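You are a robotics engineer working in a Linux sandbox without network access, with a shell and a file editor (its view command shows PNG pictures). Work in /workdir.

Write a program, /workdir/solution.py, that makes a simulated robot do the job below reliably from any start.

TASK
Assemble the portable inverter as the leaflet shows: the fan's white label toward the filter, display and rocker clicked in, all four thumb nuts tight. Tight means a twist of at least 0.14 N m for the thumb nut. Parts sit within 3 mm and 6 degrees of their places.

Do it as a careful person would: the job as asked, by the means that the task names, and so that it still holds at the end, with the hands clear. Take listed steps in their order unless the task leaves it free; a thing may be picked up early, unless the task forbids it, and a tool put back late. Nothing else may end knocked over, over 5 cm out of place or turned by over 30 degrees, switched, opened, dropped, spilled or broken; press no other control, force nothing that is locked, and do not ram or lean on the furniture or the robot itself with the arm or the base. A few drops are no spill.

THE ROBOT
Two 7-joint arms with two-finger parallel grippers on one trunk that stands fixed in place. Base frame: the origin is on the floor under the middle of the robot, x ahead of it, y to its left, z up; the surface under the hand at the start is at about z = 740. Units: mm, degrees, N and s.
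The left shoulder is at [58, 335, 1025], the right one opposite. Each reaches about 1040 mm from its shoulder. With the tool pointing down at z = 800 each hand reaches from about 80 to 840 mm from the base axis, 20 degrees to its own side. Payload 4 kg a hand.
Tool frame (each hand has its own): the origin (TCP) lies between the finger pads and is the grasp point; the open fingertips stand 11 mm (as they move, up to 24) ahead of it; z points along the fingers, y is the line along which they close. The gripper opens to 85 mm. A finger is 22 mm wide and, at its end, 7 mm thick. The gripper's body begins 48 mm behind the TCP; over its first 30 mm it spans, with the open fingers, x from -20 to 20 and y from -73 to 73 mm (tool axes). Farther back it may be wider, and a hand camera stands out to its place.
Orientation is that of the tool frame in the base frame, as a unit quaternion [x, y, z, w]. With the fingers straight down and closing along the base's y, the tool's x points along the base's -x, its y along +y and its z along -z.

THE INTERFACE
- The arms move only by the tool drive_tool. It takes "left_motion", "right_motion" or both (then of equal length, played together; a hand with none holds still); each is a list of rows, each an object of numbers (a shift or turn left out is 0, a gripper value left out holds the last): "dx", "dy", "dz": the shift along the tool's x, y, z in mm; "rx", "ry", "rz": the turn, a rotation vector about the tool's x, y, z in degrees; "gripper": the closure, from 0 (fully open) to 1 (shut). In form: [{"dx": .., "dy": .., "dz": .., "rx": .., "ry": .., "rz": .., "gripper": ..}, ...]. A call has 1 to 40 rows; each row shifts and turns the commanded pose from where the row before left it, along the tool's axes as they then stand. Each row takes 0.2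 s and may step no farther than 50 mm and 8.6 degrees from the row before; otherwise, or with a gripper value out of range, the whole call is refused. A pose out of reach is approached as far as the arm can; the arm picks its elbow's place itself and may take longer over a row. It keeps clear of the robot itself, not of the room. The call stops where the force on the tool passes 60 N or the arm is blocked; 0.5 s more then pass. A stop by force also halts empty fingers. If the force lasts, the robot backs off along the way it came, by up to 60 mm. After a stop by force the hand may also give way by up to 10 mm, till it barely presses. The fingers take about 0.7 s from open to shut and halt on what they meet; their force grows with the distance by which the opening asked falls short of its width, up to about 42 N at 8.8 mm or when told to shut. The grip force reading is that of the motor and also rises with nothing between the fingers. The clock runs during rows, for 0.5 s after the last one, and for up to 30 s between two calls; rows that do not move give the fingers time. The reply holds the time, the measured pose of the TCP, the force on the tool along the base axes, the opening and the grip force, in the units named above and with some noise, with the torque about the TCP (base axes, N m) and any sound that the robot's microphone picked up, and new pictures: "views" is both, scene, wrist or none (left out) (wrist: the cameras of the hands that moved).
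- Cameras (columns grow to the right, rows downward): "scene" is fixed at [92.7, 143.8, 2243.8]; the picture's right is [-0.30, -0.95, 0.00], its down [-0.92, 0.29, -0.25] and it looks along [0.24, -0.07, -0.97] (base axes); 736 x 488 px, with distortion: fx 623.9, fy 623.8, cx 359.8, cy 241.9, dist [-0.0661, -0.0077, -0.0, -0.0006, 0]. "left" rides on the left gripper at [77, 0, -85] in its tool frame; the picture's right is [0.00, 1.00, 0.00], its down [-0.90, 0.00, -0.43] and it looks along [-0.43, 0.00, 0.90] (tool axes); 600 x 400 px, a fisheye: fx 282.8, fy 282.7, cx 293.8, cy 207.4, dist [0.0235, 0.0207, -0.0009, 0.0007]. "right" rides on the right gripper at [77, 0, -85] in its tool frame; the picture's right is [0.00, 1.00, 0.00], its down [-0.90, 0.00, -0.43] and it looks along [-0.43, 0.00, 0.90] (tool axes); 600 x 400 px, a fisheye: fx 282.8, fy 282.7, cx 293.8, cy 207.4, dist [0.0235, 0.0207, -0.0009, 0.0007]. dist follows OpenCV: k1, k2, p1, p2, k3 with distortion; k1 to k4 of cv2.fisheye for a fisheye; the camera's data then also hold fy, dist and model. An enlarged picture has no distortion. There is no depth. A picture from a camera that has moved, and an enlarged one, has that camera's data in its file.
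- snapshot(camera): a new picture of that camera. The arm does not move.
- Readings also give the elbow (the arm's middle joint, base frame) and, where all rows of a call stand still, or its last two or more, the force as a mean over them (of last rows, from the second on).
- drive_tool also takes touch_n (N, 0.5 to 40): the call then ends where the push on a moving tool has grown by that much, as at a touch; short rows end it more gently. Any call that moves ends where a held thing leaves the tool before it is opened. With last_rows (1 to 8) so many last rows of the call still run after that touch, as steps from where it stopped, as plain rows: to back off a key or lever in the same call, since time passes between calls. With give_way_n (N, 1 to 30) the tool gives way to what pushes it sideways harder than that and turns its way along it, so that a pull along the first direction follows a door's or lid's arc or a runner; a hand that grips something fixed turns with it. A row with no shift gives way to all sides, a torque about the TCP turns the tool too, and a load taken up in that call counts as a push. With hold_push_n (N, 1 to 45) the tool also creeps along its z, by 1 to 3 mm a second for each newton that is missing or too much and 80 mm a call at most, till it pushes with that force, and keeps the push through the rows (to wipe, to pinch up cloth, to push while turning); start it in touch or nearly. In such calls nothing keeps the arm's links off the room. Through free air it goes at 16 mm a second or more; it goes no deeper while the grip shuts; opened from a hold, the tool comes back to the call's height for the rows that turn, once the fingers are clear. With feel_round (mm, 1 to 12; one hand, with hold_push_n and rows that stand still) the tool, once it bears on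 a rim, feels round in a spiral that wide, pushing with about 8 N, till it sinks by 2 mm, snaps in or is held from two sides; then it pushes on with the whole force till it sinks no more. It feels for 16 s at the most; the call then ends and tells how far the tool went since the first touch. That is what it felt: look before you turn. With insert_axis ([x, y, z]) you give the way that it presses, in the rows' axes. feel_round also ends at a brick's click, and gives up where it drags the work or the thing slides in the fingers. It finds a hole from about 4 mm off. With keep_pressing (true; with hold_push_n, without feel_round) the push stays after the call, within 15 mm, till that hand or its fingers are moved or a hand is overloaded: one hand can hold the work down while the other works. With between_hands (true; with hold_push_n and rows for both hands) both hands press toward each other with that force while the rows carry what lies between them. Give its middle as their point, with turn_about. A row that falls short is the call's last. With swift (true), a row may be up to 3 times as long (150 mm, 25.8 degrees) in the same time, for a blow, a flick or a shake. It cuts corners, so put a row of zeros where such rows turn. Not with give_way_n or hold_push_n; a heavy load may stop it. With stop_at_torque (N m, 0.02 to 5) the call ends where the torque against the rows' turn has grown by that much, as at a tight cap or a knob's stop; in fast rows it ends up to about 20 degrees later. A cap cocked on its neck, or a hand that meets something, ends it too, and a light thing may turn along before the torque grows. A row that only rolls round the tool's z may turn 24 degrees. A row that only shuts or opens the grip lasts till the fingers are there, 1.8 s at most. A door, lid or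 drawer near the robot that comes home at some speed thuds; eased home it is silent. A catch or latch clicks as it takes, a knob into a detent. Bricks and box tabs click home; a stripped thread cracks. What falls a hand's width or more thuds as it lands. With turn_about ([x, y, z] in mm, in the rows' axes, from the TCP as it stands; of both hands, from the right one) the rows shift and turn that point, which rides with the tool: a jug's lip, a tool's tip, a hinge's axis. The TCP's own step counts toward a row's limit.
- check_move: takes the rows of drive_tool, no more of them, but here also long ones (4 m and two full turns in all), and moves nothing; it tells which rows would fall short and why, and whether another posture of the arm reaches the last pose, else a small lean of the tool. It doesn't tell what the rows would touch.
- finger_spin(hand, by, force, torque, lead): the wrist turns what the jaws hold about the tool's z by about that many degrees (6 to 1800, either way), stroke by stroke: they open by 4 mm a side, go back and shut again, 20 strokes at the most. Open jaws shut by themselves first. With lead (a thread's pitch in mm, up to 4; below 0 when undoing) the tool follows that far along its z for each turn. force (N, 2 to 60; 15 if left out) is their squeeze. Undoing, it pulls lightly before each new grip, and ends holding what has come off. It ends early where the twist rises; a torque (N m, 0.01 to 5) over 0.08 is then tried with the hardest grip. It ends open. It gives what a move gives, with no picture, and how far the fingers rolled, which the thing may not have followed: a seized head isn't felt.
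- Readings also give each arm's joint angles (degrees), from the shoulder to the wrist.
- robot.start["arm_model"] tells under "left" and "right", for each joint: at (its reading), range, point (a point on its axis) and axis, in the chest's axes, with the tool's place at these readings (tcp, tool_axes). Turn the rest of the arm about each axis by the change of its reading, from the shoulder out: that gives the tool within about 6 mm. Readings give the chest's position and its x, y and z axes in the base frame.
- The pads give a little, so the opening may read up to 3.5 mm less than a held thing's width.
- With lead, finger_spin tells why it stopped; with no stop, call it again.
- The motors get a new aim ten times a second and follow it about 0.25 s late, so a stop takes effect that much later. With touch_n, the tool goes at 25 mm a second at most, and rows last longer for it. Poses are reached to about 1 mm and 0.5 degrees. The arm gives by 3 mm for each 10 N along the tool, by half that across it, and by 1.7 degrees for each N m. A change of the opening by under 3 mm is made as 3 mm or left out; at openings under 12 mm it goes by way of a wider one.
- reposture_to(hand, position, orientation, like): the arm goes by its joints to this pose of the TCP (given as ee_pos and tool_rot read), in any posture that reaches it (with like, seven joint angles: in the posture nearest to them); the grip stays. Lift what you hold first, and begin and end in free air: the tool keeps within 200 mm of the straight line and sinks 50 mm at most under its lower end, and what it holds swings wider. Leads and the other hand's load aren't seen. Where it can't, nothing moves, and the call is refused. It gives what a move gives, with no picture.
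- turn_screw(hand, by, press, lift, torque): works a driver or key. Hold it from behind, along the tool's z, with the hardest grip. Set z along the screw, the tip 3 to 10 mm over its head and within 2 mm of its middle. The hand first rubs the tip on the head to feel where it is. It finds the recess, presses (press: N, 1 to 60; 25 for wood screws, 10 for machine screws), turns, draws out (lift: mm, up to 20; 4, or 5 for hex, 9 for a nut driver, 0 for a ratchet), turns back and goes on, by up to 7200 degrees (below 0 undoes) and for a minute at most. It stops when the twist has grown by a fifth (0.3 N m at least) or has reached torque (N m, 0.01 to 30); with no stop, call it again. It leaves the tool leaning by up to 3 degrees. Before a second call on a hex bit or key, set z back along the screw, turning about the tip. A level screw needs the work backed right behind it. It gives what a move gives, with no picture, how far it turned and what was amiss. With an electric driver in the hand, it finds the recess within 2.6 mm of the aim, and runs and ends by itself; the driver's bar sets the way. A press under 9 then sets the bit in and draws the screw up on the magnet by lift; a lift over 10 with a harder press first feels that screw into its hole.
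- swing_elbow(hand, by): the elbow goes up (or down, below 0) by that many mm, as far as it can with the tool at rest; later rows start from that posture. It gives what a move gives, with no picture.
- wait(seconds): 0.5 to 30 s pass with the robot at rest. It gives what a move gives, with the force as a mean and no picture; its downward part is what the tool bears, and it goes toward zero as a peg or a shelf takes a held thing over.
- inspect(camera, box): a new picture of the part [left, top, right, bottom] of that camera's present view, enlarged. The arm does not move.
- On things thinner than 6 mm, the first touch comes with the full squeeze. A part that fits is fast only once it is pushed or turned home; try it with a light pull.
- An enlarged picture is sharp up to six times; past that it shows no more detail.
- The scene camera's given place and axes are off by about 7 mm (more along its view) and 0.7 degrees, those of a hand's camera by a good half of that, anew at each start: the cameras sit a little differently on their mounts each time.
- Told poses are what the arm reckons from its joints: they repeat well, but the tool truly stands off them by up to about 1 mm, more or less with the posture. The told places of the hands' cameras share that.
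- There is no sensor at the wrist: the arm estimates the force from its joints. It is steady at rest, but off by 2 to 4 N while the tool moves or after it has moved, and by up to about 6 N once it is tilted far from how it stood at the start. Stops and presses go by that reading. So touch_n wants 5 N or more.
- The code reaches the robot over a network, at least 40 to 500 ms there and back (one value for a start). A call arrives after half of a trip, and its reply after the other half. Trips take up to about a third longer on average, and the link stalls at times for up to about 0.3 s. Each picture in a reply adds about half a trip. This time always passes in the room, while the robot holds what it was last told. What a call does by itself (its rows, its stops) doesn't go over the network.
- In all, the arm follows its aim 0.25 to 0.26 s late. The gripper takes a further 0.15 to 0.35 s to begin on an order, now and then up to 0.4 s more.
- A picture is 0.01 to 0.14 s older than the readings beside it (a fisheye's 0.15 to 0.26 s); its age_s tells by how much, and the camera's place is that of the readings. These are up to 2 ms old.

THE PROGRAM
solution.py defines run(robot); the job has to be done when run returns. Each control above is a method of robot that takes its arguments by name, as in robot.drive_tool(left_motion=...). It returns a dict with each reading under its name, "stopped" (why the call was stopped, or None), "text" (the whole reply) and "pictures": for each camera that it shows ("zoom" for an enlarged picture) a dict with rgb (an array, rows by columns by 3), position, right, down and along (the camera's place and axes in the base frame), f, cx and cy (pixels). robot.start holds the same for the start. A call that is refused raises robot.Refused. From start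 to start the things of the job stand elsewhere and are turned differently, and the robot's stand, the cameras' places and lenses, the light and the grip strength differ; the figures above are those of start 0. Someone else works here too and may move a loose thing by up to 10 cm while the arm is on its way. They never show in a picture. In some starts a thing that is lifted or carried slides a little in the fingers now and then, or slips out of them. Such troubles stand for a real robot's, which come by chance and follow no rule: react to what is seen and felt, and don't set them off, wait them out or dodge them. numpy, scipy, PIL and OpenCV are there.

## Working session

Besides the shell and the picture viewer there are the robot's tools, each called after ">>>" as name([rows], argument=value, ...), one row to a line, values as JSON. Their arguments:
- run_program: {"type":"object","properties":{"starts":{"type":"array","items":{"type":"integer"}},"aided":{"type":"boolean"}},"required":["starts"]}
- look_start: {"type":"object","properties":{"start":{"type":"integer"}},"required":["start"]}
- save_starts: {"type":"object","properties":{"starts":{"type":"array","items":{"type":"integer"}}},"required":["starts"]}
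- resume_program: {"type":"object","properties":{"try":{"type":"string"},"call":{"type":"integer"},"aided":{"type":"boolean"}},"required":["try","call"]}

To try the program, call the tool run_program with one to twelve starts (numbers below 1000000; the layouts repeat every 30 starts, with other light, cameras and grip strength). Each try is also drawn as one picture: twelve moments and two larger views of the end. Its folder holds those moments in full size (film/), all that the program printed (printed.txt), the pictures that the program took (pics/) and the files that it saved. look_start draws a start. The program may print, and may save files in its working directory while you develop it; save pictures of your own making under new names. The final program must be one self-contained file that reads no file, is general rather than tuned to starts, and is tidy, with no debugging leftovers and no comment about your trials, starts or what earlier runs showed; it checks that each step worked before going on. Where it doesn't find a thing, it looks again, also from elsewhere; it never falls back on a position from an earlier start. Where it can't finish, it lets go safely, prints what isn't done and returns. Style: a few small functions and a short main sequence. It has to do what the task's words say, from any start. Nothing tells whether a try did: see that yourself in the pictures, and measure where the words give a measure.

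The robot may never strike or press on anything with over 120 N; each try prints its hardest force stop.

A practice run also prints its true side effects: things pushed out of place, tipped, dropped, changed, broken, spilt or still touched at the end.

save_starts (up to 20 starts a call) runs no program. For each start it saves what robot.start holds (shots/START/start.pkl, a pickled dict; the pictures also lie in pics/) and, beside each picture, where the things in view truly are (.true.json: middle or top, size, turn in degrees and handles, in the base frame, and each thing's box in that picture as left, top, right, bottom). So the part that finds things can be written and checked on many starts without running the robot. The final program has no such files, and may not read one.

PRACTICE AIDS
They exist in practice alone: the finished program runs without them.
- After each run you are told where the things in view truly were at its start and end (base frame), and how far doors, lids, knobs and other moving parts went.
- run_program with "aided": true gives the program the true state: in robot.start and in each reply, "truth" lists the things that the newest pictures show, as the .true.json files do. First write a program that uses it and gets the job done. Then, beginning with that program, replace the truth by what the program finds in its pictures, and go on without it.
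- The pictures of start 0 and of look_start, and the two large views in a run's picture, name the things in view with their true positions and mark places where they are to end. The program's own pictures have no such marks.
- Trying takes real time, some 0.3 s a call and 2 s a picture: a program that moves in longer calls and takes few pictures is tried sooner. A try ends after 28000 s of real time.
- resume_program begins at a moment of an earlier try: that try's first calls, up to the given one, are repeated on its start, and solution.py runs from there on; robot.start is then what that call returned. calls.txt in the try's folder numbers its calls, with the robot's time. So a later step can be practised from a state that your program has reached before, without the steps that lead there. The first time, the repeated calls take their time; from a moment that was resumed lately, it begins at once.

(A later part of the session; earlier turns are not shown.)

```bash
cd /workdir && cat src/a_* src/b_*
```

```text
"""Assembles the portable inverter. Units: mm, degrees, N; poses are 4x4 matrices."""
import contextlib
import copy
import functools
import itertools
import math
from dataclasses import dataclass

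import cv2
import numpy as np
from scipy import ndimage, optimize, spatial
from scipy.spatial.transform import Rotation

TABLE_Z = 740.0
SIDES = (1, -1)


class Trouble(Exception):
    """A step did not work out."""


# ---------------------------------------------------------------- geometry

def shift(x=0.0, y=0.0, z=0.0):
    pose = np.eye(4)
    pose[:3, 3] = x, y, z
    return pose


def turn(x=0.0, y=0.0, z=0.0):
    """The pose of a rotation vector."""
    pose = np.eye(4)
    pose[:3, :3] = cv2.Rodrigues(np.radians([x, y, z]))[0]
    return pose


def inverse(pose):
    return np.linalg.inv(pose)


def apply(pose, points):
    return np.asarray(points, float) @ pose[:3, :3].T + pose[:3, 3]


def unit(vectors):
    return vectors / (np.linalg.norm(vectors, axis=-1, keepdims=True) + 1e-12)


def span(half, middle=0.0):
    return middle - half, middle + half


def rotation_of(pose):
    return Rotation.from_matrix(pose[:3, :3]).as_rotvec(degrees=True)


def heading(vector):
    return math.degrees(math.atan2(vector[1], vector[0]))


def arccos(value):
    return math.degrees(math.acos(min(1.0, max(-1.0, value))))


def apart(a, b):
    """Distance and angle between two poses."""
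    return np.linalg.norm(a[:3, 3] - b[:3, 3]), arccos((np.sum(a[:3, :3] * b[:3, :3]) - 1) / 2)


class Shape:
    """A thing in its own frame: coloured boxes, the lines that a camera sees, and where to grip it."""

    def __init__(self, spacing=3.0, colour=""):
        self.spacing, self.colour = spacing, colour
        self.boxes, self.colours = np.zeros((0, 2, 3)), []
        self.marks = np.zeros((0, 10))  # point, direction, normal of a flat figure, radius of a rod
        self.pinches = []
        self.symmetries = [np.eye(4)]
        self.rests = [np.eye(4)]  # the ways it can lie on the table
        self.rocks = False  # whether it tends to lie askew
        self.twins = []  # turns after which it looks nearly the same
        self.round = False  # about its z

    def line(self, start, end, radius=0.0, normal=(0, 0, 0)):
        start, end = np.array(start, float), np.array(end, float)
        count = max(1, round(2.2 * np.sqrt(np.linalg.norm(end - start) / self.spacing)))
        marks = [[*(start + (end - start) * (i + 0.8) / (count + 0.6)), *unit(end - start), *normal, radius]
                 for i in range(count)]
        self.marks = np.vstack([self.marks, marks])

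    def outline(self, corners):
        for start, end in zip(corners, corners[1:] + corners[:1]):
            self.line(start, end)

    def frame(self, xs, ys, zs):
        """The edges of a box, or of a rectangle or line where ranges are single numbers."""
        corners = list(itertools.product(*map(np.atleast_1d, (xs, ys, zs))))
        normal = (np.ptp(corners, 0) == 0) * (len(corners) == 4)
        for start, end in itertools.combinations(corners, 2):
            if np.count_nonzero(np.subtract(start, end)) == 1:
                self.line(start, end, normal=normal)

    def ring(self, centre, radius, axis=2):
        u, v = np.delete(np.eye(3), axis, 0)
        angles = np.linspace(0, 2 * np.pi, round(10 * np.sqrt(radius / self.spacing)), endpoint=False)
        marks = [[*(centre + radius * (c * u + s * v)), *(c * v - s * u), *np.eye(3)[axis], 0]
                 for c, s in zip(np.cos(angles), np.sin(angles))]
        self.marks = np.vstack([self.marks, marks])

    def solid(self, xs, ys, zs, colour=None):
        self.boxes = np.vstack([self.boxes, [np.sort([xs, ys, zs]).T]])
        self.colours = self.colours + [self.colour if colour is None else colour]
        self.corners = np.array([corner for box in self.boxes for corner in itertools.product(*box.T)])
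        self.middle = (self.corners.min(0) + self.corners.max(0)) / 2
        self.radius = np.linalg.norm(self.corners - self.middle, axis=1).max()

    def box(self, xs, ys, zs, colour=None):
        self.solid(xs, ys, zs, colour)
        self.frame(xs, ys, zs)

    def rod(self, start, end, radius, colour=None):
        self.line(start, end, radius)
        self.line(start, end, -radius)
        pad = 0.8 * radius * np.equal(start, end)
        self.solid(*zip(np.minimum(start, end) - pad, np.maximum(start, end) + pad), colour)

    def joined(self, other, pose):
        """A copy that also has the other shape's boxes, at a pose square to its axes."""
        whole = copy.copy(self)
        for box, colour in zip(other.boxes, other.colours):
            whole.solid(*apply(pose, box).T, colour)
        return whole

    def lying(self, rest, x=0.0, y=0.0, yaw=0.0):
        """Its pose on the table, with its middle over a point."""
        pose = rest @ shift(*-self.middle)
        return shift(x, y, TABLE_Z - apply(pose, self.corners)[:, 2].min()) @ turn(z=yaw) @ pose


def entries(starts, ends, boxes, margin=0.0):
    """At what share of its length each ray enters each box grown by the margin; inf if never."""
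    starts = np.reshape(starts, (-1, 1, 3))
    rays = np.reshape(ends, (-1, 1, 3)) - starts + 1e-9
    low, high = (boxes[:, 0] - margin - starts) / rays, (boxes[:, 1] + margin - starts) / rays
    enter, leave = np.minimum(low, high).max(2), np.maximum(low, high).min(2)
    return np.where((enter < leave) & (leave > 0), enter, np.inf)


def hidden(points, eye, pose, shape, margin):
    """Which points have the shape between them and the eye."""
    off_ray = np.linalg.norm(np.cross(unit(points - eye), apply(pose, shape.middle) - eye), axis=1)
    near, back = off_ray < shape.radius + 1, inverse(pose)
    near[near] = (entries(apply(back, points[near]), apply(back, eye), shape.boxes, margin) < 1).any(1)
    return near


def gap(pose, shape, others, enough=40.0):
    """The least clearance, up to enough, between a shape and other (pose, shape) pairs."""
    least, back = enough, inverse(pose)
    for other_pose, other in others:
        relative = back @ other_pose
        if math.dist(apply(relative, other.middle), shape.middle) - shape.radius - other.radius > least:
            continue
        turned = relative[:3, :3].T
        axes = np.vstack([np.eye(3), turned, np.cross(np.eye(3)[:, None], turned).reshape(9, 3)])
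        axes = unit(axes[np.abs(axes).max(1) > 1e-3]).T
        between = np.abs((shape.boxes.mean(1) @ axes)[:, None] - apply(relative, other.boxes.mean(1)) @ axes)
        widths = (np.ptp(shape.boxes, 1) @ np.abs(axes))[:, None] + np.ptp(other.boxes, 1) @ np.abs(turned @ axes)
        least = min(least, (between - widths / 2).max(2).min())
    return least


# ---------------------------------------------------------------- the parts and the hand

STUD_X, STUD_Y = 119.38, 49.66
FLOOR_Z = 5.7  # top of the chassis' base plate
HALF_TURN = [np.eye(4), turn(z=180)]


@dataclass
class Pinch:
    """Pads close along an axis on a point, and their tips pass that point by the depth."""
    point: tuple
    axis: int
    width: float
    depth: float
    cost: float = 0.0


def stud_shape():
    """What shows of a stud above the cover."""
    shape = Shape(0.3)
    shape.rod((0, 0, 1), (0, 0, 6), 2.47)
    shape.ring((0, 0, 8), 1.4)
    return shape


def chassis_shape():
    shape = Shape(3)
    shape.box(span(131), span(55.76), (2.44, FLOOR_Z), "pale")
    shape.solid(span(128), span(53), (0, 2.44))
    for a, b in itertools.product(SIDES, SIDES):
        post = a * 112.34, a * 126.44
        shape.box(post, (b * 45.16, b * 53.17), (FLOOR_Z, 80))
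        shape.solid(post, (b * 46, b * 52.46), (80, 82))
        shape.frame(post, (b * 46, b * 52.46), 82)
        for outer, inner, top in ((114.33, 117.85, 116.45), (124.43, 120.93, 122.32)):
            shape.solid((a * outer, a * inner), (b * 40.62, b * 45.16), (FLOOR_Z, 82))
            shape.frame((a * outer, a * top), (b * 40.62, b * 45.16), 82)
            shape.frame(a * outer, b * 40.62, (FLOOR_Z, 76))
        shape.rod((a * STUD_X, b * STUD_Y, 82), (a * STUD_X, b * STUD_Y, 91), 2.47)
        shape.ring((a * STUD_X, b * STUD_Y, 92), 1.4)
        shape.pinches.append(Pinch((a * STUD_X, b * 49, 74), 0, 14.1, 10))
        peg = a * 60.19 - 8.03, b * 36.62
        shape.rod((*peg, FLOOR_Z), (*peg, 10.6), 2.47)
        shape.ring((*peg, 12.63), 1.21)
    shape.frame((83.51, 117.15), span(32.85), (FLOOR_Z, 19.7))
    shape.frame((85.82, 106.84), span(30.61), FLOOR_Z)
    shape.frame((85.05, 107.49), span(31.3), 19.7)
    for xs in ((83.51, 85.4), (107.2, 109.6), (115.3, 117.15)):
        shape.solid(xs, span(32.85), (FLOOR_Z, 19.7), "dark")
    for b in SIDES:
        shape.solid((83.51, 117.15), (b * 31, b * 32.85), (FLOOR_Z, 19.7), "dark")
    return shape


def rail_shape():
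    shape = Shape(1.5, "pale")
    shape.box(span(88.2), span(8.1), (0, 7.78))
    shape.solid(span(88.2), (2.56, 8.1), (0, 13))
    shape.solid(span(88.2), (4.49, 8.1), (0, 17.75))
    shape.frame(span(88.2), (4.49, 8.1), 17.75)
    shape.frame(span(84.6), 2.56, 7.78)
    for a in SIDES:
        shape.frame(span(2.83, a * 60.17), span(2.83, -2.53), 7.78)
        shape.solid((a * 84.6, a * 88.2), span(8.1), (0, 13))
        shape.solid((a * 86.41, a * 88.2), span(8.1), (0, 17.75))
        shape.frame((a * 86.41, a * 88.2), (-8.1, 2.56), 17.75)
        shape.frame(a * 88.2, span(8.1), (7.78, 17.75))
    shape.pinches = [Pinch((x, 0, 6), 1, 16.2, 4, abs(x) / 8) for x in (0, 25, -25, 50, -50)]
    shape.pinches += [Pinch((x, 3, 8.9), 2, 17.75, 4, abs(x) / 8) for x in (0, 50, -50)]
    shape.rests += [turn(x=-90), turn(x=90), turn(x=180)]
    return shape


def fan_shape():
    shape = Shape(2.5, "dark")
    corner = [(30, 20.1), (28.1, 27.6), (27.6, 28.1), (20.1, 30)]
    for x in (10, 6.46, -6.46, -10):
        shape.outline([apply(shift(z=30) @ turn(x=angle), (x, y, z)) for angle in (0, 90, 180, 270) for y, z in corner])
    for a, (y, z) in itertools.product(SIDES, corner[::3] + corner[1:2]):
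        shape.solid((a * 6.46, a * 10), span(y), span(z, 30))
    shape.solid(span(9), span(27), span(27, 30))
    shape.solid((9, 10.4), span(7), span(7, 30), "label")
    shape.solid((-9, -10.1), span(7), span(7, 30), "black")
    shape.ring((10.5, 0, 30), 10.6, 0)
    for a, b in itertools.product(SIDES, SIDES):
        shape.ring((-10, 25 * a, 30 + 25 * b), 1.74, 0)
    shape.pinches = [Pinch((0, 0, 52), 0, 20, 8), Pinch((-1, 0, 42), 1, 60, 8, 2)]
    shape.rests += [turn(y=90), turn(y=-90)]
    shape.twins = [turn(z=180)]
    return shape


def filter_shape():
    shape = Shape(2, "mesh")
    shape.box(span(1.9), span(30), (0, 60))
    for a in SIDES:
        shape.frame(a * 1.9, span(26), span(26, 30))
        for bar in (-9, 9):
            shape.frame(a * 1.9, span(0.9, bar), span(26, 30))
            shape.frame(a * 1.9, span(26), span(0.9, 30 + bar))
    shape.pinches = [Pinch((0, 0, 56), 0, 3.8, 3), Pinch((0, 0, 25), 1, 60, 1, 2)]
    shape.symmetries = HALF_TURN
    shape.rests = [turn(y=90)]
    return shape


def board_shape():
    shape = Shape(2)
    shape.box(span(84), span(41), (2.53, 4.13), "green")
    shape.solid(span(78), span(30), (0, 2.53))
    shape.box((0.58, 44.48), (-4.07, 10.05), (12, 47.8), "yellow")
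    shape.solid((6, 39), (-11, 17), (4, 38))
    shape.box((-10.93, 55.04), (-41.04, -19.26), (28.1, 48), "pale")
    shape.solid((-10.93, 55.04), (-24, -19.26), (4, 28.1))
    shape.box((-78.74, -54.29), (-14.35, -4.68), (5, 25.2), "red")
    shape.solid((-80, -60), (-3, 31), (4, 39))
    for x, y, top, radius in ((-4, 31.06, 39.1, 6.8), (65.7, 17.5, 30, 5.9), (67.2, 0, 30, 5.9)):
        shape.ring((x, y, top), radius)
        shape.rod((x, y, 5), (x, y, top), radius + 1)
    shape.pinches = [Pinch((14, -15.5, 44), 1, 51.1, 4.5)]
    return shape


def plate_shape():
    shape = Shape(1.5, "dark")
    shape.box(span(1.25), span(44.6), (0, 75.8))
    shape.rocks = True
    for y in (0, 22, -22):
        shape.pinches += [Pinch((0, y, 69), 0, 2.5, 7, abs(y) / 4), Pinch((0, y, 37.9), 2, 75.8, 4, 1 + abs(y) / 20)]
    shape.pinches += [Pinch((0, b * 38, 34), 0, 2.5, 6, 1) for b in SIDES] + [Pinch((0, 0, 6), 0, 2.5, 6, 1)]
    return shape


def outlet_shape():
    shape = plate_shape()
    shape.box((-4.9, -1.25), span(22.9), (14, 58.4), "label")
    shape.box((1.25, 10.6), span(18.44), (19.2, 55.3))
    for y, z in ((0, 44.7), (9.55, 32.6), (-9.55, 32.6)):
        shape.ring((-4.9, y, z), 2.6, 0)
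    shape.rests = [turn(y=90), turn(y=-90)]
    return shape


def louvre_shape():
    shape = plate_shape()
    for b, colour in ((1, "dark"), (-1, "red")):
        shape.rod((1.25, b * 22.08, 62.3), (19.3, b * 22.08, 62.3), 7.08, colour)
        shape.ring((19.36, b * 22.08, 62.3), 5.6, 0)
    shape.spacing = 12
    for a, slit in itertools.product(SIDES, range(8)):
        shape.frame(a * 1.25, span(28), span(1.24, 8.39 + 5.42 * slit))
    shape.pinches += [Pinch((12.5, 0, 62.3), 1, 58.3, 7)] + [Pinch((0, b * 39, 69), 0, 2.5, 6, 8) for b in SIDES]
    shape.pinches += [Pinch((12.5, b * 22.08, 62.3), axis, 14.1, 7, 3) for b in SIDES for axis in (1, 2)]
    shape.rests = [turn(y=-90), turn(y=74)]
    return shape


def cover_shape():
    shape = Shape(1.5, "blue")
    for xs, ys in (((-131.3, -100.58), span(14)), ((-59.93, 70.41), span(14)), ((90, 131.3), span(14)),
                   (span(131.3), (13.31, 55.9)), (span(131.3), (-13.31, -55.9))):
        shape.solid(xs, ys, (75.44, 77.44))
    shape.frame(span(131.3), span(55.9), 77.44)
    shape.frame((-100.58, -59.93), span(13.31), 77.44)
    shape.frame((70.41, 90), span(13.31), 77.44)
    for b in SIDES:
        shape.box(span(131.3), (b * 53.93, b * 55.9), (0, 77.4))
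        shape.box((b * 36.9, b * 47.5), span(6.8), (77.44, 98), "dark")
        for a in SIDES:
            shape.frame(span(3.13, a * 119.33), span(3.13, b * 49.63), 77.44)
    shape.box(span(47.7), span(7.8), (98, 108), "dark")
    shape.pinches = [Pinch((0, 0, 103), 1, 15.6, 11)]
    return shape


def module_shape(bezel, body, face, top, bezel_colour, colour):
    """The display or the rocker: a body under a bezel, with a coloured face."""
    shape = Shape(0.7, bezel_colour)
    shape.box(span(bezel), span(15.9), (11.2, 18.95))
    shape.box(span(body), span(13), (2, 11.2), "shade")
    shape.solid(span(body - 1), span(12), (0, 2))
    shape.solid(span(face[0]), span(face[1]), (18, top), colour)
    shape.frame(span(face[0]), span(face[1]), (19.1, top) if top > 20 else top)
    shape.pinches = [Pinch((0, 0, 15), 1, 31.8, 2.3), Pinch((0, 0, 15), 0, 2 * bezel, 2.3)]
    shape.symmetries = HALF_TURN
    shape.rests += [turn(x=180), turn(x=78), turn(y=78)]
    return shape


def nut_shape():
    shape = Shape(0.4, "pale")
    for x, y in ((10.3, 4), (7.8, 7.8), (4, 10.3)):
        shape.solid(span(x), span(y), (3, 12.9))
    shape.solid(span(5), span(5), (0, 3))
    shape.solid(span(1.3), span(1.3), (0, 13), "shade")
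    for z, radius in ((13, 10.25), (13, 2.82), (0, 6.05), (0, 3.48)):
        shape.ring((0, 0, z), radius)
    shape.line((0, 0, 4), (0, 0, 11), 11.06)
    shape.line((0, 0, 4), (0, 0, 11), -11.06)
    shape.pinches = [Pinch((0, 0, 7), 1, 22, 4)]
    shape.symmetries = [turn(z=yaw) for yaw in range(0, 360, 30)]
    shape.rests += [turn(x=90), turn(x=180)]
    shape.twins, shape.round = [shift(z=13) @ turn(x=180)], True
    return shape


def stand_shape():
    shape = Shape(4)
    shape.box(span(80.1), span(55.9), (0, 7), "grey")
    for a, b in itertools.product(SIDES, SIDES):
        shape.box(span(7, a * 55.1), (b * 46, b * 53.1), (7, 37))
        for c in SIDES:
            shape.solid((a * 55.1 + c * 1.6, a * 55.1 + c * 5), (b * 40.56, b * 46), (7, 37))
    shape.box(span(5.38), span(33.8), (7, 20.9))
    return shape


def tip_z(opening):
    """How far the fingertips stand ahead of the TCP."""
    return math.sqrt(57.5 ** 2 - (opening / 2 - 5.6) ** 2) - 33.2


@functools.cache
def finger_shape(opening):
    shape, inner, tip = Shape(0.5), opening / 2, tip_z(opening)
    for b in SIDES:
        shape.solid(span(11), (b * inner, b * (inner + 7.2)), (tip - 37.5, tip))
        shape.solid(span(7.5), (b * inner, b * (inner + 14)), (tip - 38, tip - 6))
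        shape.solid(span(20), (b * inner, b * (inner + 33)), (tip - 58, tip - 37))
    shape.solid(span(20), span(max(50, inner + 31)), (-95, tip - 58))
    shape.solid(span(20), span(69), (-100, -52))
    return shape


@functools.cache
def hand_shape(opening):
    """Fingers, body, cameras and wrist, the latter with some room around them."""
    shape = copy.copy(finger_shape(opening))
    shape.solid(span(41), span(41), (-150, -58))
    shape.solid((-57, 70), span(20), (-120, -74))
    shape.solid((60, 106), span(21), (-116, -70))
    shape.solid((-48, 87), span(52), (-200, -130))
    shape.solid(span(50), span(50), (-360, -150))
    return shape


def pad_shape():
    """The lines that a hand's camera sees on its own open fingers."""
    shape = Shape(1.5)
    for b in SIDES:
        shape.solid(span(11), (b * 42.75, b * 49.4), (-26.45, 5))
        shape.frame(-11, b * 42.75, (-18, 5))
        for y in (42.75, 44.35, 49.4):
            shape.frame(11, b * y, (-26.45, 5))
    shape.spacing = 0.3
    for b in SIDES:
        shape.frame(11, (b * 44.35, b * 49.4), -26.45)
        shape.frame(10, (b * 43.25, b * 48.9), 9.1)
    return shape
```

```bash
cd /workdir && cat src/g_*
```

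```text
# ---------------------------------------------------------------- choosing grips

PLAY = 9  # the fingers come and go this much wider than the thing
THIN = 6  # rims under this can be pinched at a slant
SMALL = 35  # things under this radius may be taken off the pads' middle
APPROACH, LIFT = 28, 35
MOST_TILT = 62


@dataclass(eq=False)
class Grip:
    pose: np.ndarray  # of the tool, in the thing's frame
    width: float
    cost: float


@dataclass
class Hold:
    """A grip by an arm on a thing at a pose; where the hand leans, the thing swings into line as it is lifted."""
    arm: Arm
    grip: Grip
    pose: np.ndarray
    lean: float
    cost: float = math.inf

    def tool(self):
        """The tool's pose in the thing's frame."""
        rising_tip = shift(0, -np.sign(self.lean) * self.grip.width / 2, 18)
        return self.grip.pose @ moved(np.eye(4), rising_tip, (0, 0, 0, self.lean, 0, 0))

    @property
    def width(self):
        return self.grip.width + 12 * math.tan(math.radians(abs(self.lean))) * (self.grip.width < THIN)


@functools.cache
def grips_of(shape):
    """All grips on the shape's pinches, from every side where the hand clears the shape."""
    grips, small = {}, shape.radius < SMALL
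    for pinch, quarter, side in itertools.product(shape.pinches, range(0, 360, 90), SIDES):
        closing, axes = side * np.eye(3)[pinch.axis], shift(*pinch.point)
        along = turn(*closing * quarter)[:3, (pinch.axis + 1) % 3]
        axes[:3, :3] = np.stack([np.cross(closing, along), closing, along], 1)
        for slant, aside in itertools.product(range(-45, 46, 15), (0, 7, -7) if small else (0,)):
            cos, _, sin, _ = turn(y=slant)[0]
            depth = (pinch.depth + aside * sin - 11 * abs(sin)) / cos
            pose = axes @ turn(y=slant) @ shift(aside, 0, depth - tip_z(pinch.width))
            if (depth > -1 or not small) and not rubs(shape, pose, pinch.width):
                for same in (symmetry @ pose for symmetry in shape.symmetries):
                    grips[tuple(np.round(same + 1e-4, 2).flat)] = Grip(same, pinch.width, pinch.cost + abs(aside))
    return list(grips.values())


def grip_in(arm):
    """The grip that a hand now has on its load."""
    return Grip(inverse(arm.hold), arm.grip.width, 0.0)


def open_hand(width):
    return hand_shape(min(85, round(width + PLAY)))


def rubs(shape, tool, width):
    """Whether the open hand meets the very shape that it is to grip."""
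    return gap(tool, open_hand(width), [(np.eye(4), shape)]) < 0.5


def crowding(bench, arm, tool, width, thing):
    """A cost for the neighbours of an open hand; inf where it doesn't fit or has no way there."""
    hand, obstacles = open_hand(width), bench.pairs(thing) + bench.room
    if gap(tool, hand, [(np.eye(4), bench.table)]) < 0.3:
        return math.inf
    clearance, before = gap(tool, hand, obstacles, 8), tool @ shift(z=-APPROACH)
    if clearance < 0.3 or min(gap(shift(z=z) @ before, hand, obstacles, 1) for z in (0, 40)) < 0.3:
        return math.inf
    above, parked = [bench.drawn_in(arm, shift(z=z) @ before) for z in (110, 170)], (bench.other(arm).parking, hand_shape(85))
    if arm.strain(tool, before, above[0]) == math.inf or min(gap(pose, hand_shape(85), [parked, *bench.room]) for pose in above) < 10:
        return math.inf
    misses = sum(apart(missed, tool)[0] < 15 and abs(missed[:, 1] @ tool[:, 1]) > 0.9 for missed in bench.missed)
    across = max(0, -arm.sign * apply(tool, (0, 0, -WRIST_TO_TCP))[1] - 50)
    return (8 - clearance) / 2 + 8 * misses + across / 60


def holds_at(bench, thing, poses, among=None, headroom=50, most_tilt=MOST_TILT, most_cost=math.inf, leans=(0,)):
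    """For each arm and grip, the cheapest hold on the thing at any of these poses."""
    holds = {}
    for arm, grip in itertools.product(bench.arms, grips_of(thing.shape)) if among is None else among:
        options = [Hold(arm, grip, pose, lean) for pose in poses for lean in leans if (abs(lean) <= 8 or grip.width < THIN)
                   and arccos(-pose[2, :3] @ grip.pose[:3, :3] @ turn(x=lean)[:3, 2]) <= most_tilt and grip.cost <= most_cost]
        for hold in options:
            tool = hold.pose @ hold.tool
            strain = arm.strain(tool, shift(z=headroom) @ tool)
            hold.cost = grip.cost / 2 + strain + (arccos(-tool[2, 2]) / 15) ** 1.5 + abs(hold.lean)
        for hold in sorted((hold for hold in options if hold.cost < math.inf), key=lambda hold: hold.cost):
            hold.cost += crowding(bench, arm, hold.pose @ hold.tool, hold.width, thing)
            if hold.cost < math.inf and not (hold.lean and rubs(thing.shape, hold.tool, hold.width)):
                holds[arm, grip] = hold
                break
    return holds


def takes_of(bench, thing):
    """The holds on a thing where it lies; the hand may lean to get there, on a thin rim even far."""
    return holds_at(bench, thing, [thing.pose], headroom=LIFT, leans=(-4, 4, *range(-56, 57, 8)))


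def best_carry(takes, gives):
    """The cheapest (cost, take, give) with one arm and grip, or None."""
    def carry(take, give):
        first, last = (take.arm.posture(hold.pose @ hold.tool) for hold in (take, give))
        travel = np.abs(last - first).max() / 120 + np.abs(first - take.arm.joints).max() / 300
        return take.cost + give.cost + travel, take, give

    return min((carry(takes[key], gives[key]) for key in takes if key in gives), key=lambda way: way[0], default=None)


def cheapest(holds, count):
    """The best few holds of each arm."""
    ranked = sorted(holds, key=lambda key: holds[key].cost)
    return {key: holds[key] for side in ("right", "left") for key in [key for key in ranked if key[0].side == side][:count]}


def free_spots(bench, thing, rest):
    """Poses for the thing on the open table, the roomy ones between the arms first."""
    open_table = bench.open_table & ~footprint(bench.pairs(thing))
    room = ndimage.distance_transform_edt(open_table) * CELL
    merit = 4 * np.minimum(room, max(70, thing.shape.radius)) - np.linalg.norm(GRID - (430, 0), axis=2)
    for _ in range(8):
        place = GRID[np.unravel_index(merit.argmax(), merit.shape)]
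        merit[np.linalg.norm(GRID - place, axis=2) < 60] = -np.inf
        poses = [thing.shape.lying(rest, *place, yaw) for yaw in range(0, 360, 30)]
        yield [pose for pose in poses if open_table[footprint([(pose, thing.shape)], 15)].all()]


def best_relay(bench, thing, takes, gives):
    """A carry to a spot on the table from where another carry reaches the goal, or None."""
    rest, gives = thing.shape.rests[0], cheapest(gives, 8)
    takes = cheapest({key: take for key, take in takes.items() if arccos(-rest[2] @ take.grip.pose[:, 2]) <= MOST_TILT}, 16)
    for poses in free_spots(bench, thing, rest):
        relays = []
        for pose in poses:
            second = best_carry(holds_at(bench, thing, [pose], gives), gives)
            first = second and best_carry(takes, holds_at(bench, thing, [pose], takes))
            if first:
                relays.append((first[0] + second[0], *first[1:]))
        if relays:
            return min(relays, key=lambda way: way[0])
    return None


def best_tipping(bench, thing, takes):
    """A carry that leaves the thing on the table a quarter turn nearer to upright, or None."""
    for rest in (rest for rest in thing.shape.rests if rest[2, 2] > thing.pose[2, 2] + 0.5):
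        for poses in free_spots(bench, thing, rest):
            if carry := best_carry(takes, holds_at(bench, thing, poses, takes)):
                return carry
    return None


def meeting_pose(bench, thing, take, give):
    """The (cost, pose) of the thing in the air at which both arms reach their grips best."""
    def cost(pose):
        tools = [(hold.arm, pose @ hold.grip.pose) for hold in (take, give)]
        wrists_apart = sum(arm.sign * apply(tool, (0, 0, -WRIST_TO_TCP))[1] for arm, tool in tools)
        if wrists_apart < 260:
            return math.inf
        return sum(2 * arm.strain(tool, tool @ shift(z=-90)) + 3 * (1 + tool[2, 2]) ** 2 for arm, tool in tools)

    turns = Rotation.random(500, 0).as_rotvec(degrees=True)
    poses = [shift(x, 0, 1010) @ turn(*spin) @ shift(*-thing.shape.middle) for x in (430, 520) for spin in turns]
    return min(((cost(pose), pose) for pose in poses), key=lambda meeting: meeting[0])


def best_handover(bench, thing, takes, gives):
    """The cheapest (take, give, meeting pose) with two different arms, or None."""
    def clearance(take, give):
        return min(gap(take.grip.pose, hand(take.grip.width), [(give.grip.pose, hand(give.grip.width))], 12)
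                   for hand in (open_hand, hand_shape))

    pairs = [(take, give) for take in takes.values() for give in cheapest(gives, 12).values() if take.arm is not give.arm]
    clear = (pair for pair in sorted(pairs, key=lambda pair: pair[0].cost + pair[1].cost) if clearance(*pair) > 4)
    ranked = sorted(itertools.islice(clear, 60), key=lambda pair: pair[0].cost + pair[1].cost - clearance(*pair) / 3)
    for take, give in ranked[:20]:
        cost, pose = meeting_pose(bench, thing, take, give)
        if cost < 12:
            return take, give, pose
    return None
```

```bash
cd /workdir && cat src/h_* src/i_*
```

```text
# ---------------------------------------------------------------- handling things

PITCH = 0.8
TWIST = 0.25  # N m, well over the 0.14 that count as tight


def close_on(thing, hold):
    arm, grip = hold.arm, hold.grip
    arm.open_to(grip.width - 10)
    if not max(1, grip.width - 4) < arm.opening < hold.width + 2:
        raise Trouble(f"the fingers did not close on the {thing.name}")
    drawn_out = 11 * (1 - math.cos(math.radians(hold.lean)))  # as it swings into line
    arm.load, arm.grip, arm.hold = thing, grip, shift(z=drawn_out) @ inverse(grip.pose)


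def let_go(arm):
    """Opens a little and backs off."""
    arm.load = None
    arm.open_to(arm.opening + PLAY)
    arm.move_to(arm.pose @ shift(z=-APPROACH), 10)


def look_at(bench, arm, thing, margin, spans):
    planned = thing.pose
    bench.refit(thing, [arm.view(thing.centre, thing.shape.radius + margin)], spans)
    if apart(planned, thing.pose)[1] > 20:
        raise Trouble(f"the {thing.name} lies another way than it seemed")


def reach_for(bench, thing, hold, spans):
    """Closes in on a thing that the hand is facing, looking at it on the way, and grips it."""
    arm, tool = hold.arm, hold.tool
    look_at(bench, arm, thing, 25, spans(8))
    arm.open_to(hold.width + PLAY)
    arm.move_to(thing.pose @ tool @ shift(z=-APPROACH), 18)
    look_at(bench, arm, thing, 12, spans(3))
    arm.move_to(thing.pose @ tool @ shift(z=3 - APPROACH))
    arm.feel_to(thing.pose @ tool, 4)
    if apart(arm.pose, thing.pose @ tool)[0] > 1.5:
        raise Trouble(f"something is in the way of the {thing.name}")
    close_on(thing, hold)


def take_hold(bench, thing, take):
    tool = thing.pose @ take.tool
    bench.park(bench.other(take.arm))
    bench.missed.append(tool)
    bench.travel(take.arm, tool @ shift(z=-APPROACH))
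    thing.doubted = True
    reach_for(bench, thing, take, lambda mm: bench.spans(thing, thing.pose, mm))
    thing.doubted = False
    bench.missed.pop()


def unscrew(arm):
    """Spins a nut off its stud, and ends holding it."""
    nut, arm.load = arm.load, None
    for _ in range(6):
        arm.call("finger_spin", hand=arm.side, by=-1800, lead=-PITCH, torque=2 * TWIST)
        if arm.opening < arm.grip.width + 2:
            arm.load, nut.pose = nut, arm.pose @ arm.hold
            return
    raise Trouble("the nut does not come off")


def pick_up(bench, thing, take):
    take_hold(bench, thing, take)
    if thing.name == "nut" and gap(thing.pose, thing.shape, [(bench.chassis.pose, bench.chassis.shape)]) < -2.5:
        unscrew(take.arm)
    take.arm.move_to(shift(z=LIFT) @ take.arm.aim, 7)


def measure_load(bench, arm, views):
    """Finds how the thing sits in the fingers now; it slides and swings mostly along the pads."""
    pads, rock = arm.pose @ shift(z=tip_z(arm.opening) - 5), 2 * (arm.grip.width > THIN)
    bench.refit(arm.load, views, (8, 0.7, 8, rock, 14, rock), (20, 1, 20, 15, 40, 15), pivot=pads)
    arm.hold = inverse(arm.pose) @ arm.load.pose


def put_down(bench, arm, pose):
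    """Lowers the load until it touches, and lets go."""
    thing = arm.load
    bench.travel(arm, pose @ inverse(arm.hold))
    view = arm.view(thing.centre, thing.shape.radius + 15)
    with contextlib.suppress(Trouble):
        measure_load(bench, arm, [view])
        arm.move_to(shift(z=25) @ pose @ inverse(arm.hold), 15)
    arm.feel_to(shift(z=-0.5) @ pose @ inverse(arm.hold))
    if not arm.load or thing.pose[2, 3] > pose[2, 3] + thing.shape.radius:
        raise Trouble(f"the {thing.name} did not get to the table")
    let_go(arm)
    thing.pose = pose


def relocate(bench, thing, take, give):
    pick_up(bench, thing, take)
    put_down(bench, give.arm, give.pose)


def hand_over(bench, giver, give, meeting):
    thing, taker = giver.load, give.arm
    bench.travel(giver, meeting @ inverse(giver.hold))
    measure_load(bench, giver, [giver.view(thing.centre, thing.shape.radius + 15)])
    bench.travel(taker, thing.pose @ give.grip.pose @ shift(z=-130))
    taker.move_to(thing.pose @ give.grip.pose @ shift(z=-90), 15)
    reach_for(bench, thing, give, lambda mm: (mm, mm, mm, 0, 0, 0))
    let_go(giver)
    giver.move_to(giver.aim @ shift(z=-60))
    bench.park(giver)


def set_aside(bench, arm):
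    """Puts the load on a free spot of the table, lying in any way that the hand allows."""
    thing, grip = arm.load, grip_in(arm)
    for rest in (*thing.shape.rests, turn(*rotation_of(thing.pose))):
        for poses in free_spots(bench, thing, rest):
            for hold in holds_at(bench, thing, poses, [(arm, grip)], most_tilt=80).values():
                put_down(bench, arm, hold.pose)
                return
    raise Trouble(f"there is no place to put the {thing.name} down")


def regrip(bench, thing, takes, gives):
    """Brings the thing nearer to a hold that suits: by way of the table, from hand to hand, or at least out of its spot."""
    if carry := best_relay(bench, thing, takes, gives):
        relocate(bench, thing, *carry[1:])
        return
    spots = (holds_at(bench, thing, poses) for poses in free_spots(bench, thing, thing.shape.rests[0]))
    for holds in itertools.chain([gives], itertools.islice(spots, 2)):
        if handover := best_handover(bench, thing, takes, holds):
            take, give, meeting = handover
            pick_up(bench, thing, take)
            hand_over(bench, take.arm, give, meeting)
            return
    if carry := best_tipping(bench, thing, takes):
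        relocate(bench, thing, *carry[1:])
    else:
        pick_up(bench, thing, min(takes.values(), key=lambda take: take.cost))


def fetch(bench, thing, goals, **limits):
    """Gets the thing into a hand that can bring it to one of the goals; returns that hold."""
    for _ in range(5):
        if arm := bench.holder(thing):
            for give in holds_at(bench, thing, goals, [(arm, grip_in(arm))], **limits).values():
                return give
            set_aside(bench, arm)
        if thing.pose is None:
            raise Trouble(f"the {thing.name} is not in sight")
        gives = holds_at(bench, thing, goals, **limits)
        takes = takes_of(bench, thing)
        if not takes or not gives:
            raise Trouble(f"no hand gets at the {thing.name} and its place")
        carry = best_carry(takes, gives)
        if carry and carry[1].cost < min(take.cost for take in takes.values()) + 12:
            pick_up(bench, thing, carry[1])
            return carry[2]
        regrip(bench, thing, takes, gives)
    raise Trouble(f"the {thing.name} can't be taken the right way round")


# ---------------------------------------------------------------- the job

@dataclass
class Seat:
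    name: str
    pose: np.ndarray  # in the chassis
    entry: float  # how far above its seat the part first meets something
    short: float = 0.0  # how far above its seat the part is let go
    clicks: bool = False
    upright: bool = False  # whether the hand has to stand straight over it

    def goals(self, chassis, shape):
        return [shift(z=self.short) @ chassis.pose @ self.pose @ symmetry for symmetry in shape.symmetries]

    @property
    def limits(self):
        return {"headroom": max(APPROACH, CLEAR_Z - self.pose[2, 3])} | ({"most_tilt": 6, "most_cost": 0} if self.upright else {})


COVER_TOP = 84.0
CLEAR_Z = 107.0  # parts pass over the studs at this height in the chassis
UPRIGHT_REACH = 710.0
SEATS = [Seat("rail", shift(-8.03, 39.15, FLOOR_Z), 14),
         Seat("rail", shift(-8.03, -39.15, FLOOR_Z) @ turn(z=180), 14),
         Seat("fan", shift(96.33, 0, FLOOR_Z), 14),
         Seat("filter", shift(112.4, 0, FLOOR_Z), 14, short=8.5),
         Seat("board", shift(-8.03, 0, 13.5), 11),
         Seat("outlet", shift(-STUD_X, 0, FLOOR_Z), 77),
         Seat("louvre", shift(STUD_X, 0, FLOOR_Z), 77),
         Seat("cover", shift(0, 0, COVER_TOP - 77.44), 77),
         Seat("display", shift(-80.25, 0, COVER_TOP - 11.1), 12, clicks=True, upright=True),
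         Seat("rocker", shift(80.2, 0, COVER_TOP - 11.1), 12, clicks=True, upright=True),
         *(Seat("nut", shift(a * STUD_X, b * STUD_Y, COVER_TOP), 9, short=4.5, upright=True)
           for a, b in ((1, 1), (-1, -1), (1, -1), (-1, 1)))]


def stud_reach(bench, pose):
    """How far the worst stud is from its nearer shoulder."""
    studs = apply(pose, [seat.pose[:3, 3] for seat in SEATS if seat.name == "nut"])
    return max(min(math.dist(stud[:2], arm.shoulder[:2]) for arm in bench.arms) for stud in studs)


def draw_near(bench):
    """Slides the chassis a little by a post if an upright hand can't reach all studs, once there is room."""
    def cost(pose):
        return max(stud_reach(bench, pose), UPRIGHT_REACH - 15) + sum(apart(pose, chassis.pose)) / 10

    chassis = bench.chassis
    if stud_reach(bench, chassis.pose) < UPRIGHT_REACH or any(arm.load for arm in bench.arms):
        return
    goals = [shift(*turn(z=way)[:3, 0] * -mm) @ bench.first_place @ turn(z=yaw)
             for way, mm, yaw in itertools.product((-40, -20, 0, 20, 40), (20, 30, 38), range(-16, 17, 4))]
    takes = holds_at(bench, chassis, [chassis.pose], headroom=APPROACH, most_tilt=20)
    for goal in sorted(goals, key=cost):
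        if stud_reach(bench, goal) < UPRIGHT_REACH - 6 and gap(goal, chassis.shape, bench.pairs(chassis) + bench.room) > 15:
            ways = {grip: apart(chassis.pose @ grip.pose, goal @ grip.pose)[0] for grip in grips_of(chassis.shape)}
            leading = [(arm, grip) for arm, grip in takes if ways[grip] > 0.7 * max(ways.values())]
            if carry := best_carry(takes, holds_at(bench, chassis, [goal], leading, headroom=APPROACH)):
                arm = carry[1].arm
                take_hold(bench, chassis, carry[1])
                arm.feel_to(goal @ arm.grip.pose, 2, touch=20)
                let_go(arm)
                bench.refit(chassis, [arm.view(chassis.centre, 150)], flat(10, 6))
                return


def clear_round(bench, cover, place):
    """Moves aside the small parts that would be hard to get at with the cover in place."""
    for thing in bench.things:
        if thing.shape.radius < SMALL and thing.pose is not None and gap(thing.pose, thing.shape, [(place, cover.shape)], 90) < 90:
            lying, cover.pose = cover.pose, place
            later = min((take.cost for take in takes_of(bench, thing).values()), default=math.inf)
            cover.pose = lying
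            take = min(takes_of(bench, thing).values(), key=lambda hold: hold.cost, default=None)
            if take and later > take.cost + 5:
                pick_up(bench, thing, take)
                set_aside(bench, take.arm)


def side_view(bench, arm, point, radius):
    """The parked hand's view, matched to where the working hand sees the chassis; [] if unclear."""
    view, chassis = bench.other(arm).view(point, radius), bench.chassis
    view.block(*arm.bodies()[0])
    found = fit([view], chassis.shape, chassis.pose, flat(6, 1), bench.pairs(chassis))
    view.pose = chassis.pose @ inverse(found.pose) @ view.pose
    return [view] if found.support > 0.4 else []


def find_place(bench, arm, seat, place):
    """Carries the part over the chassis and measures where its place is."""
    chassis = bench.chassis
    aside = -170 * np.sign(chassis.pose[0, 1]) * (seat.name == "cover")  # the cover would hide the chassis
    bench.travel(arm, chassis.pose @ shift(y=aside) @ place @ inverse(arm.hold))
    bench.refit(chassis, [arm.view(chassis.centre, 150)], flat(10, 4))
    if seat.name == "nut":  # the cover has some play round the studs
        view = arm.view(apply(chassis.pose @ place, (0, 0, 4)), 20)
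        stud = fit([view], stud_shape(), chassis.pose @ place, flat(2, 0), bench.pairs(chassis))
        if stud.support > 0.45:
            return inverse(chassis.pose) @ stud.pose
    return place


def hold_suits(bench, arm, seat, place):
    """Whether the part, which may have slid in the fingers, can be set in as it sits there."""
    slide, swing = apart(arm.hold, inverse(arm.grip.pose))
    if slide < 3 and swing < 4:
        return True
    goal = shift(z=seat.short) @ bench.chassis.pose @ place
    return not seat.upright and bool(holds_at(bench, arm.load, [goal], [(arm, grip_in(arm))], **seat.limits))


def line_up(bench, arm, seat, place):
    """Brings the held part to just over its place in the chassis, by sight; tells whether the hold suits."""
    thing, chassis = arm.load, bench.chassis
    for low in (False, True, True, True):
        view = arm.view(thing.centre, thing.shape.radius + 30)
        in_sight = visible_marks(view, chassis.shape, chassis.pose, bench.pairs(chassis)).sum()
        if low and in_sight > 60 and seat.name not in ("cover", "nut"):
            with contextlib.suppress(Trouble):
                bench.refit(chassis, [view], flat(1.5, 0))
        measure_load(bench, arm, [view, *side_view(bench, arm, (thing.centre + chassis.centre) / 2, 130)])
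        if not hold_suits(bench, arm, seat, place):
            return False
        over = shift(z=seat.entry + 4) @ chassis.pose @ place
        off = np.abs(apply(over, thing.shape.corners) - apply(thing.pose, thing.shape.corners)).max()
        if not low:
            arm.move_to(shift(z=CLEAR_Z - place[2, 3]) @ chassis.pose @ place @ inverse(arm.hold), 12)
        arm.feel_to(over @ inverse(arm.hold), 5)
        if off < 1:
            break
    return True


def work_in(bench, arm, seat, goal_z):
    """Feels round with a part that has caught, and pushes one that sticks; tells whether it went in straight."""
    thing, low_enough = arm.load, goal_z + (7.5 if seat.clicks else 2.2)
    if arm.pose[2, 3] < low_enough:
        return True
    for force, feeling in ((16, {}), (12, {"feel_round": 3}), (22, {})):
        entered = arm.pose[2, 3] < goal_z + seat.entry - seat.short - 2
        if arm.pose[2, 3] > low_enough and (entered or feeling):
            arm.push_down(force, **feeling)
    hold = arm.hold
    with contextlib.suppress(Trouble):
        measure_load(bench, arm, [arm.view(thing.centre, thing.shape.radius + 30), *side_view(bench, arm, thing.centre, 110)])
    if arm.pose[2, 3] > low_enough or arccos(thing.pose[2, 2]) > 7:
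        return False
    arm.hold, thing.pose = hold, arm.pose @ hold
    return True


def lower(bench, arm, seat, place):
    """Lowers the held part into its place; tells whether it went in."""
    goal = shift(z=seat.short) @ bench.chassis.pose @ place @ inverse(arm.hold)
    entered = max(0.0, seat.entry - seat.short - 6)
    for height, step in ((entered, 1.5), (min(entered, 10), 4), (-1, 1.5)):
        if arm.feel_to(shift(z=height) @ goal, step, touch=10):
            break
    went_in = work_in(bench, arm, seat, goal[2, 3])
    if went_in and seat.clicks:
        arm.push_down(45)
    return went_in


def press(bench, arm, thing, seat, place):
    """Presses a part home from above, with the fingertips on its rim; returns the arm that did it."""
    seated = bench.chassis.pose @ place
    above = shift(z=APPROACH) @ seated
    holds = holds_at(bench, thing, [above], headroom=0, most_tilt=20, most_cost=6)
    if not holds:
        raise Trouble(f"no hand gets onto the {thing.name}")
    hold = min(holds.values(), key=lambda hold: 5 * hold.cost + sum(apart(above @ hold.grip.pose, hold.arm.pose)) / 40)
    opening, tool = max(0, round(hold.grip.width - 6.5)), above @ hold.grip.pose
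    if hold.arm is not arm or apart(tool, arm.pose)[1] > 25:
        arm = hold.arm
        bench.park(bench.other(arm))
        bench.travel(arm, tool)
    arm.move_to(tool, 10)
    arm.open_to(opening)
    clearance = gap(tool, finger_shape(opening), [(thing.pose, thing.shape)])
    arm.move_to(shift(z=2 - clearance) @ tool, 3)
    for force in (10, 45 if seat.clicks else 30):
        arm.push_down(force)
    if seat.clicks and not bench.clicks:
        arm.feel_to(shift(z=-5) @ arm.aim, 1, touch=10)
    thing.pose = shift(z=max(0, gap(arm.pose, finger_shape(opening), [(seated, thing.shape)]))) @ seated
    arm.move_to(tool, 6)
    return arm


def screw_down(arm, height):
    """Spins the held nut down from a height till the twist stops the hand twice running."""
    nut, arm.load, stops, rolled = arm.load, None, 0, 0
    for _ in range(7):
        reply = arm.call("finger_spin", hand=arm.side, by=1800, lead=PITCH, torque=TWIST)
        stops = stops + 1 if "torque asked" in (reply["stopped"] or "") else 0
        rolled += reply["fingers rolled"]
        if stops >= 2 and reply["fingers rolled"] < 20:
            nut.pose = shift(z=-min(height, PITCH * rolled / 360)) @ nut.pose
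            return
    raise Trouble("the nut does not get tight")


def seat_error(bench, arm, thing, place):
    """Looks at a part that was let go; tells how far it is off its place sideways and upward."""
    seated = bench.chassis.pose @ place
    felt_home = thing.pose[2, 3] < seated[2, 3] + 1.2  # touch judges the last millimetres better than sight
    arm.open_to(60)
    views = [arm.view(thing.centre, thing.shape.radius + 20), *side_view(bench, arm, thing.centre, 110)]
    bench.refit(thing, views, (3, 3, 3, 3, 3, 3), (4, 4, 12, 8, 8, 4), (10, 10, 12, 20, 20, 8))
    off = apply(thing.pose, thing.shape.corners) - apply(seated, thing.shape.corners)
    errors = np.array([np.linalg.norm(off.mean(0)[:2]), (off[:, 2].max() + off[:, 2].mean()) / 2])
    return errors - 2.2 * felt_home


def settle(bench, arm, seat, place):
    """Lets go of the part and presses it while it stands proud; tells whether it sits as it should."""
    thing = arm.load
    if seat.name == "nut":
        screw_down(arm, seat.short)
    let_go(arm)
    for presses in range(3):
        aside, proud = seat_error(bench, arm, thing, place)
        if aside < 2.5 and proud < 1.8 and (bench.clicks or not seat.clicks):
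            return True
        if aside > 3 or proud > seat.entry - 2 or seat.name == "nut" or presses == 2:
            return False
        arm = press(bench, arm, thing, seat, place)


def mount(bench, seat):
    chassis = bench.chassis
    draw_near(bench)
    thing = min(bench.named(seat.name), key=lambda it: -1 if bench.holder(it) else math.inf if it.pose is None
                else apart(it.pose, chassis.pose @ seat.pose)[0])
    if seat.name == "cover" and not bench.holder(thing):
        clear_round(bench, thing, chassis.pose @ seat.pose)
    for _ in range(4):
        give = fetch(bench, thing, seat.goals(chassis, thing.shape), **seat.limits)
        arm = give.arm
        bench.clicks.clear()
        place = find_place(bench, arm, seat, inverse(chassis.pose) @ shift(z=-seat.short) @ give.pose)
        if not line_up(bench, arm, seat, place):
            set_aside(bench, arm)
        elif lower(bench, arm, seat, place) and settle(bench, arm, seat, place):
            bench.build_in(thing, seat.pose)
            return
    raise Trouble(f"the {seat.name} does not sit in its place")


def stand_clear(bench):
    """Takes the hands up and away from whatever they were at; a load stays in its hand."""
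    for arm in sorted(bench.arms, key=lambda arm: bool(arm.load)):
        with contextlib.suppress(Trouble, arm.robot.Refused):
            if not arm.load and gap(*arm.bodies()[0], bench.pairs()) < 15:
                let_go(arm)
            bench.park(arm)


def persist(bench, step, tries=6):
    """Does a step; when it goes wrong, looks at everything anew and tries again."""
    for attempt in range(tries):
        try:
            if attempt or bench.first_place is None:
                bench.survey()
            step()
            return True
        except (Trouble, bench.arms[0].robot.Refused) as trouble:
            print(f"Trouble: {trouble}")
            stand_clear(bench)
    return False


def run(robot):
    bench, seats = Bench(robot), list(SEATS)
    while seats and persist(bench, lambda: mount(bench, seats[0])):
        seats.pop(0)
    for arm in bench.arms:
        if arm.load:
            persist(bench, lambda: arm.load and set_aside(bench, arm), tries=2)
    stand_clear(bench)
    print("Not done: " + ", ".join(seat.name for seat in seats) if seats else "The inverter is assembled.")
```

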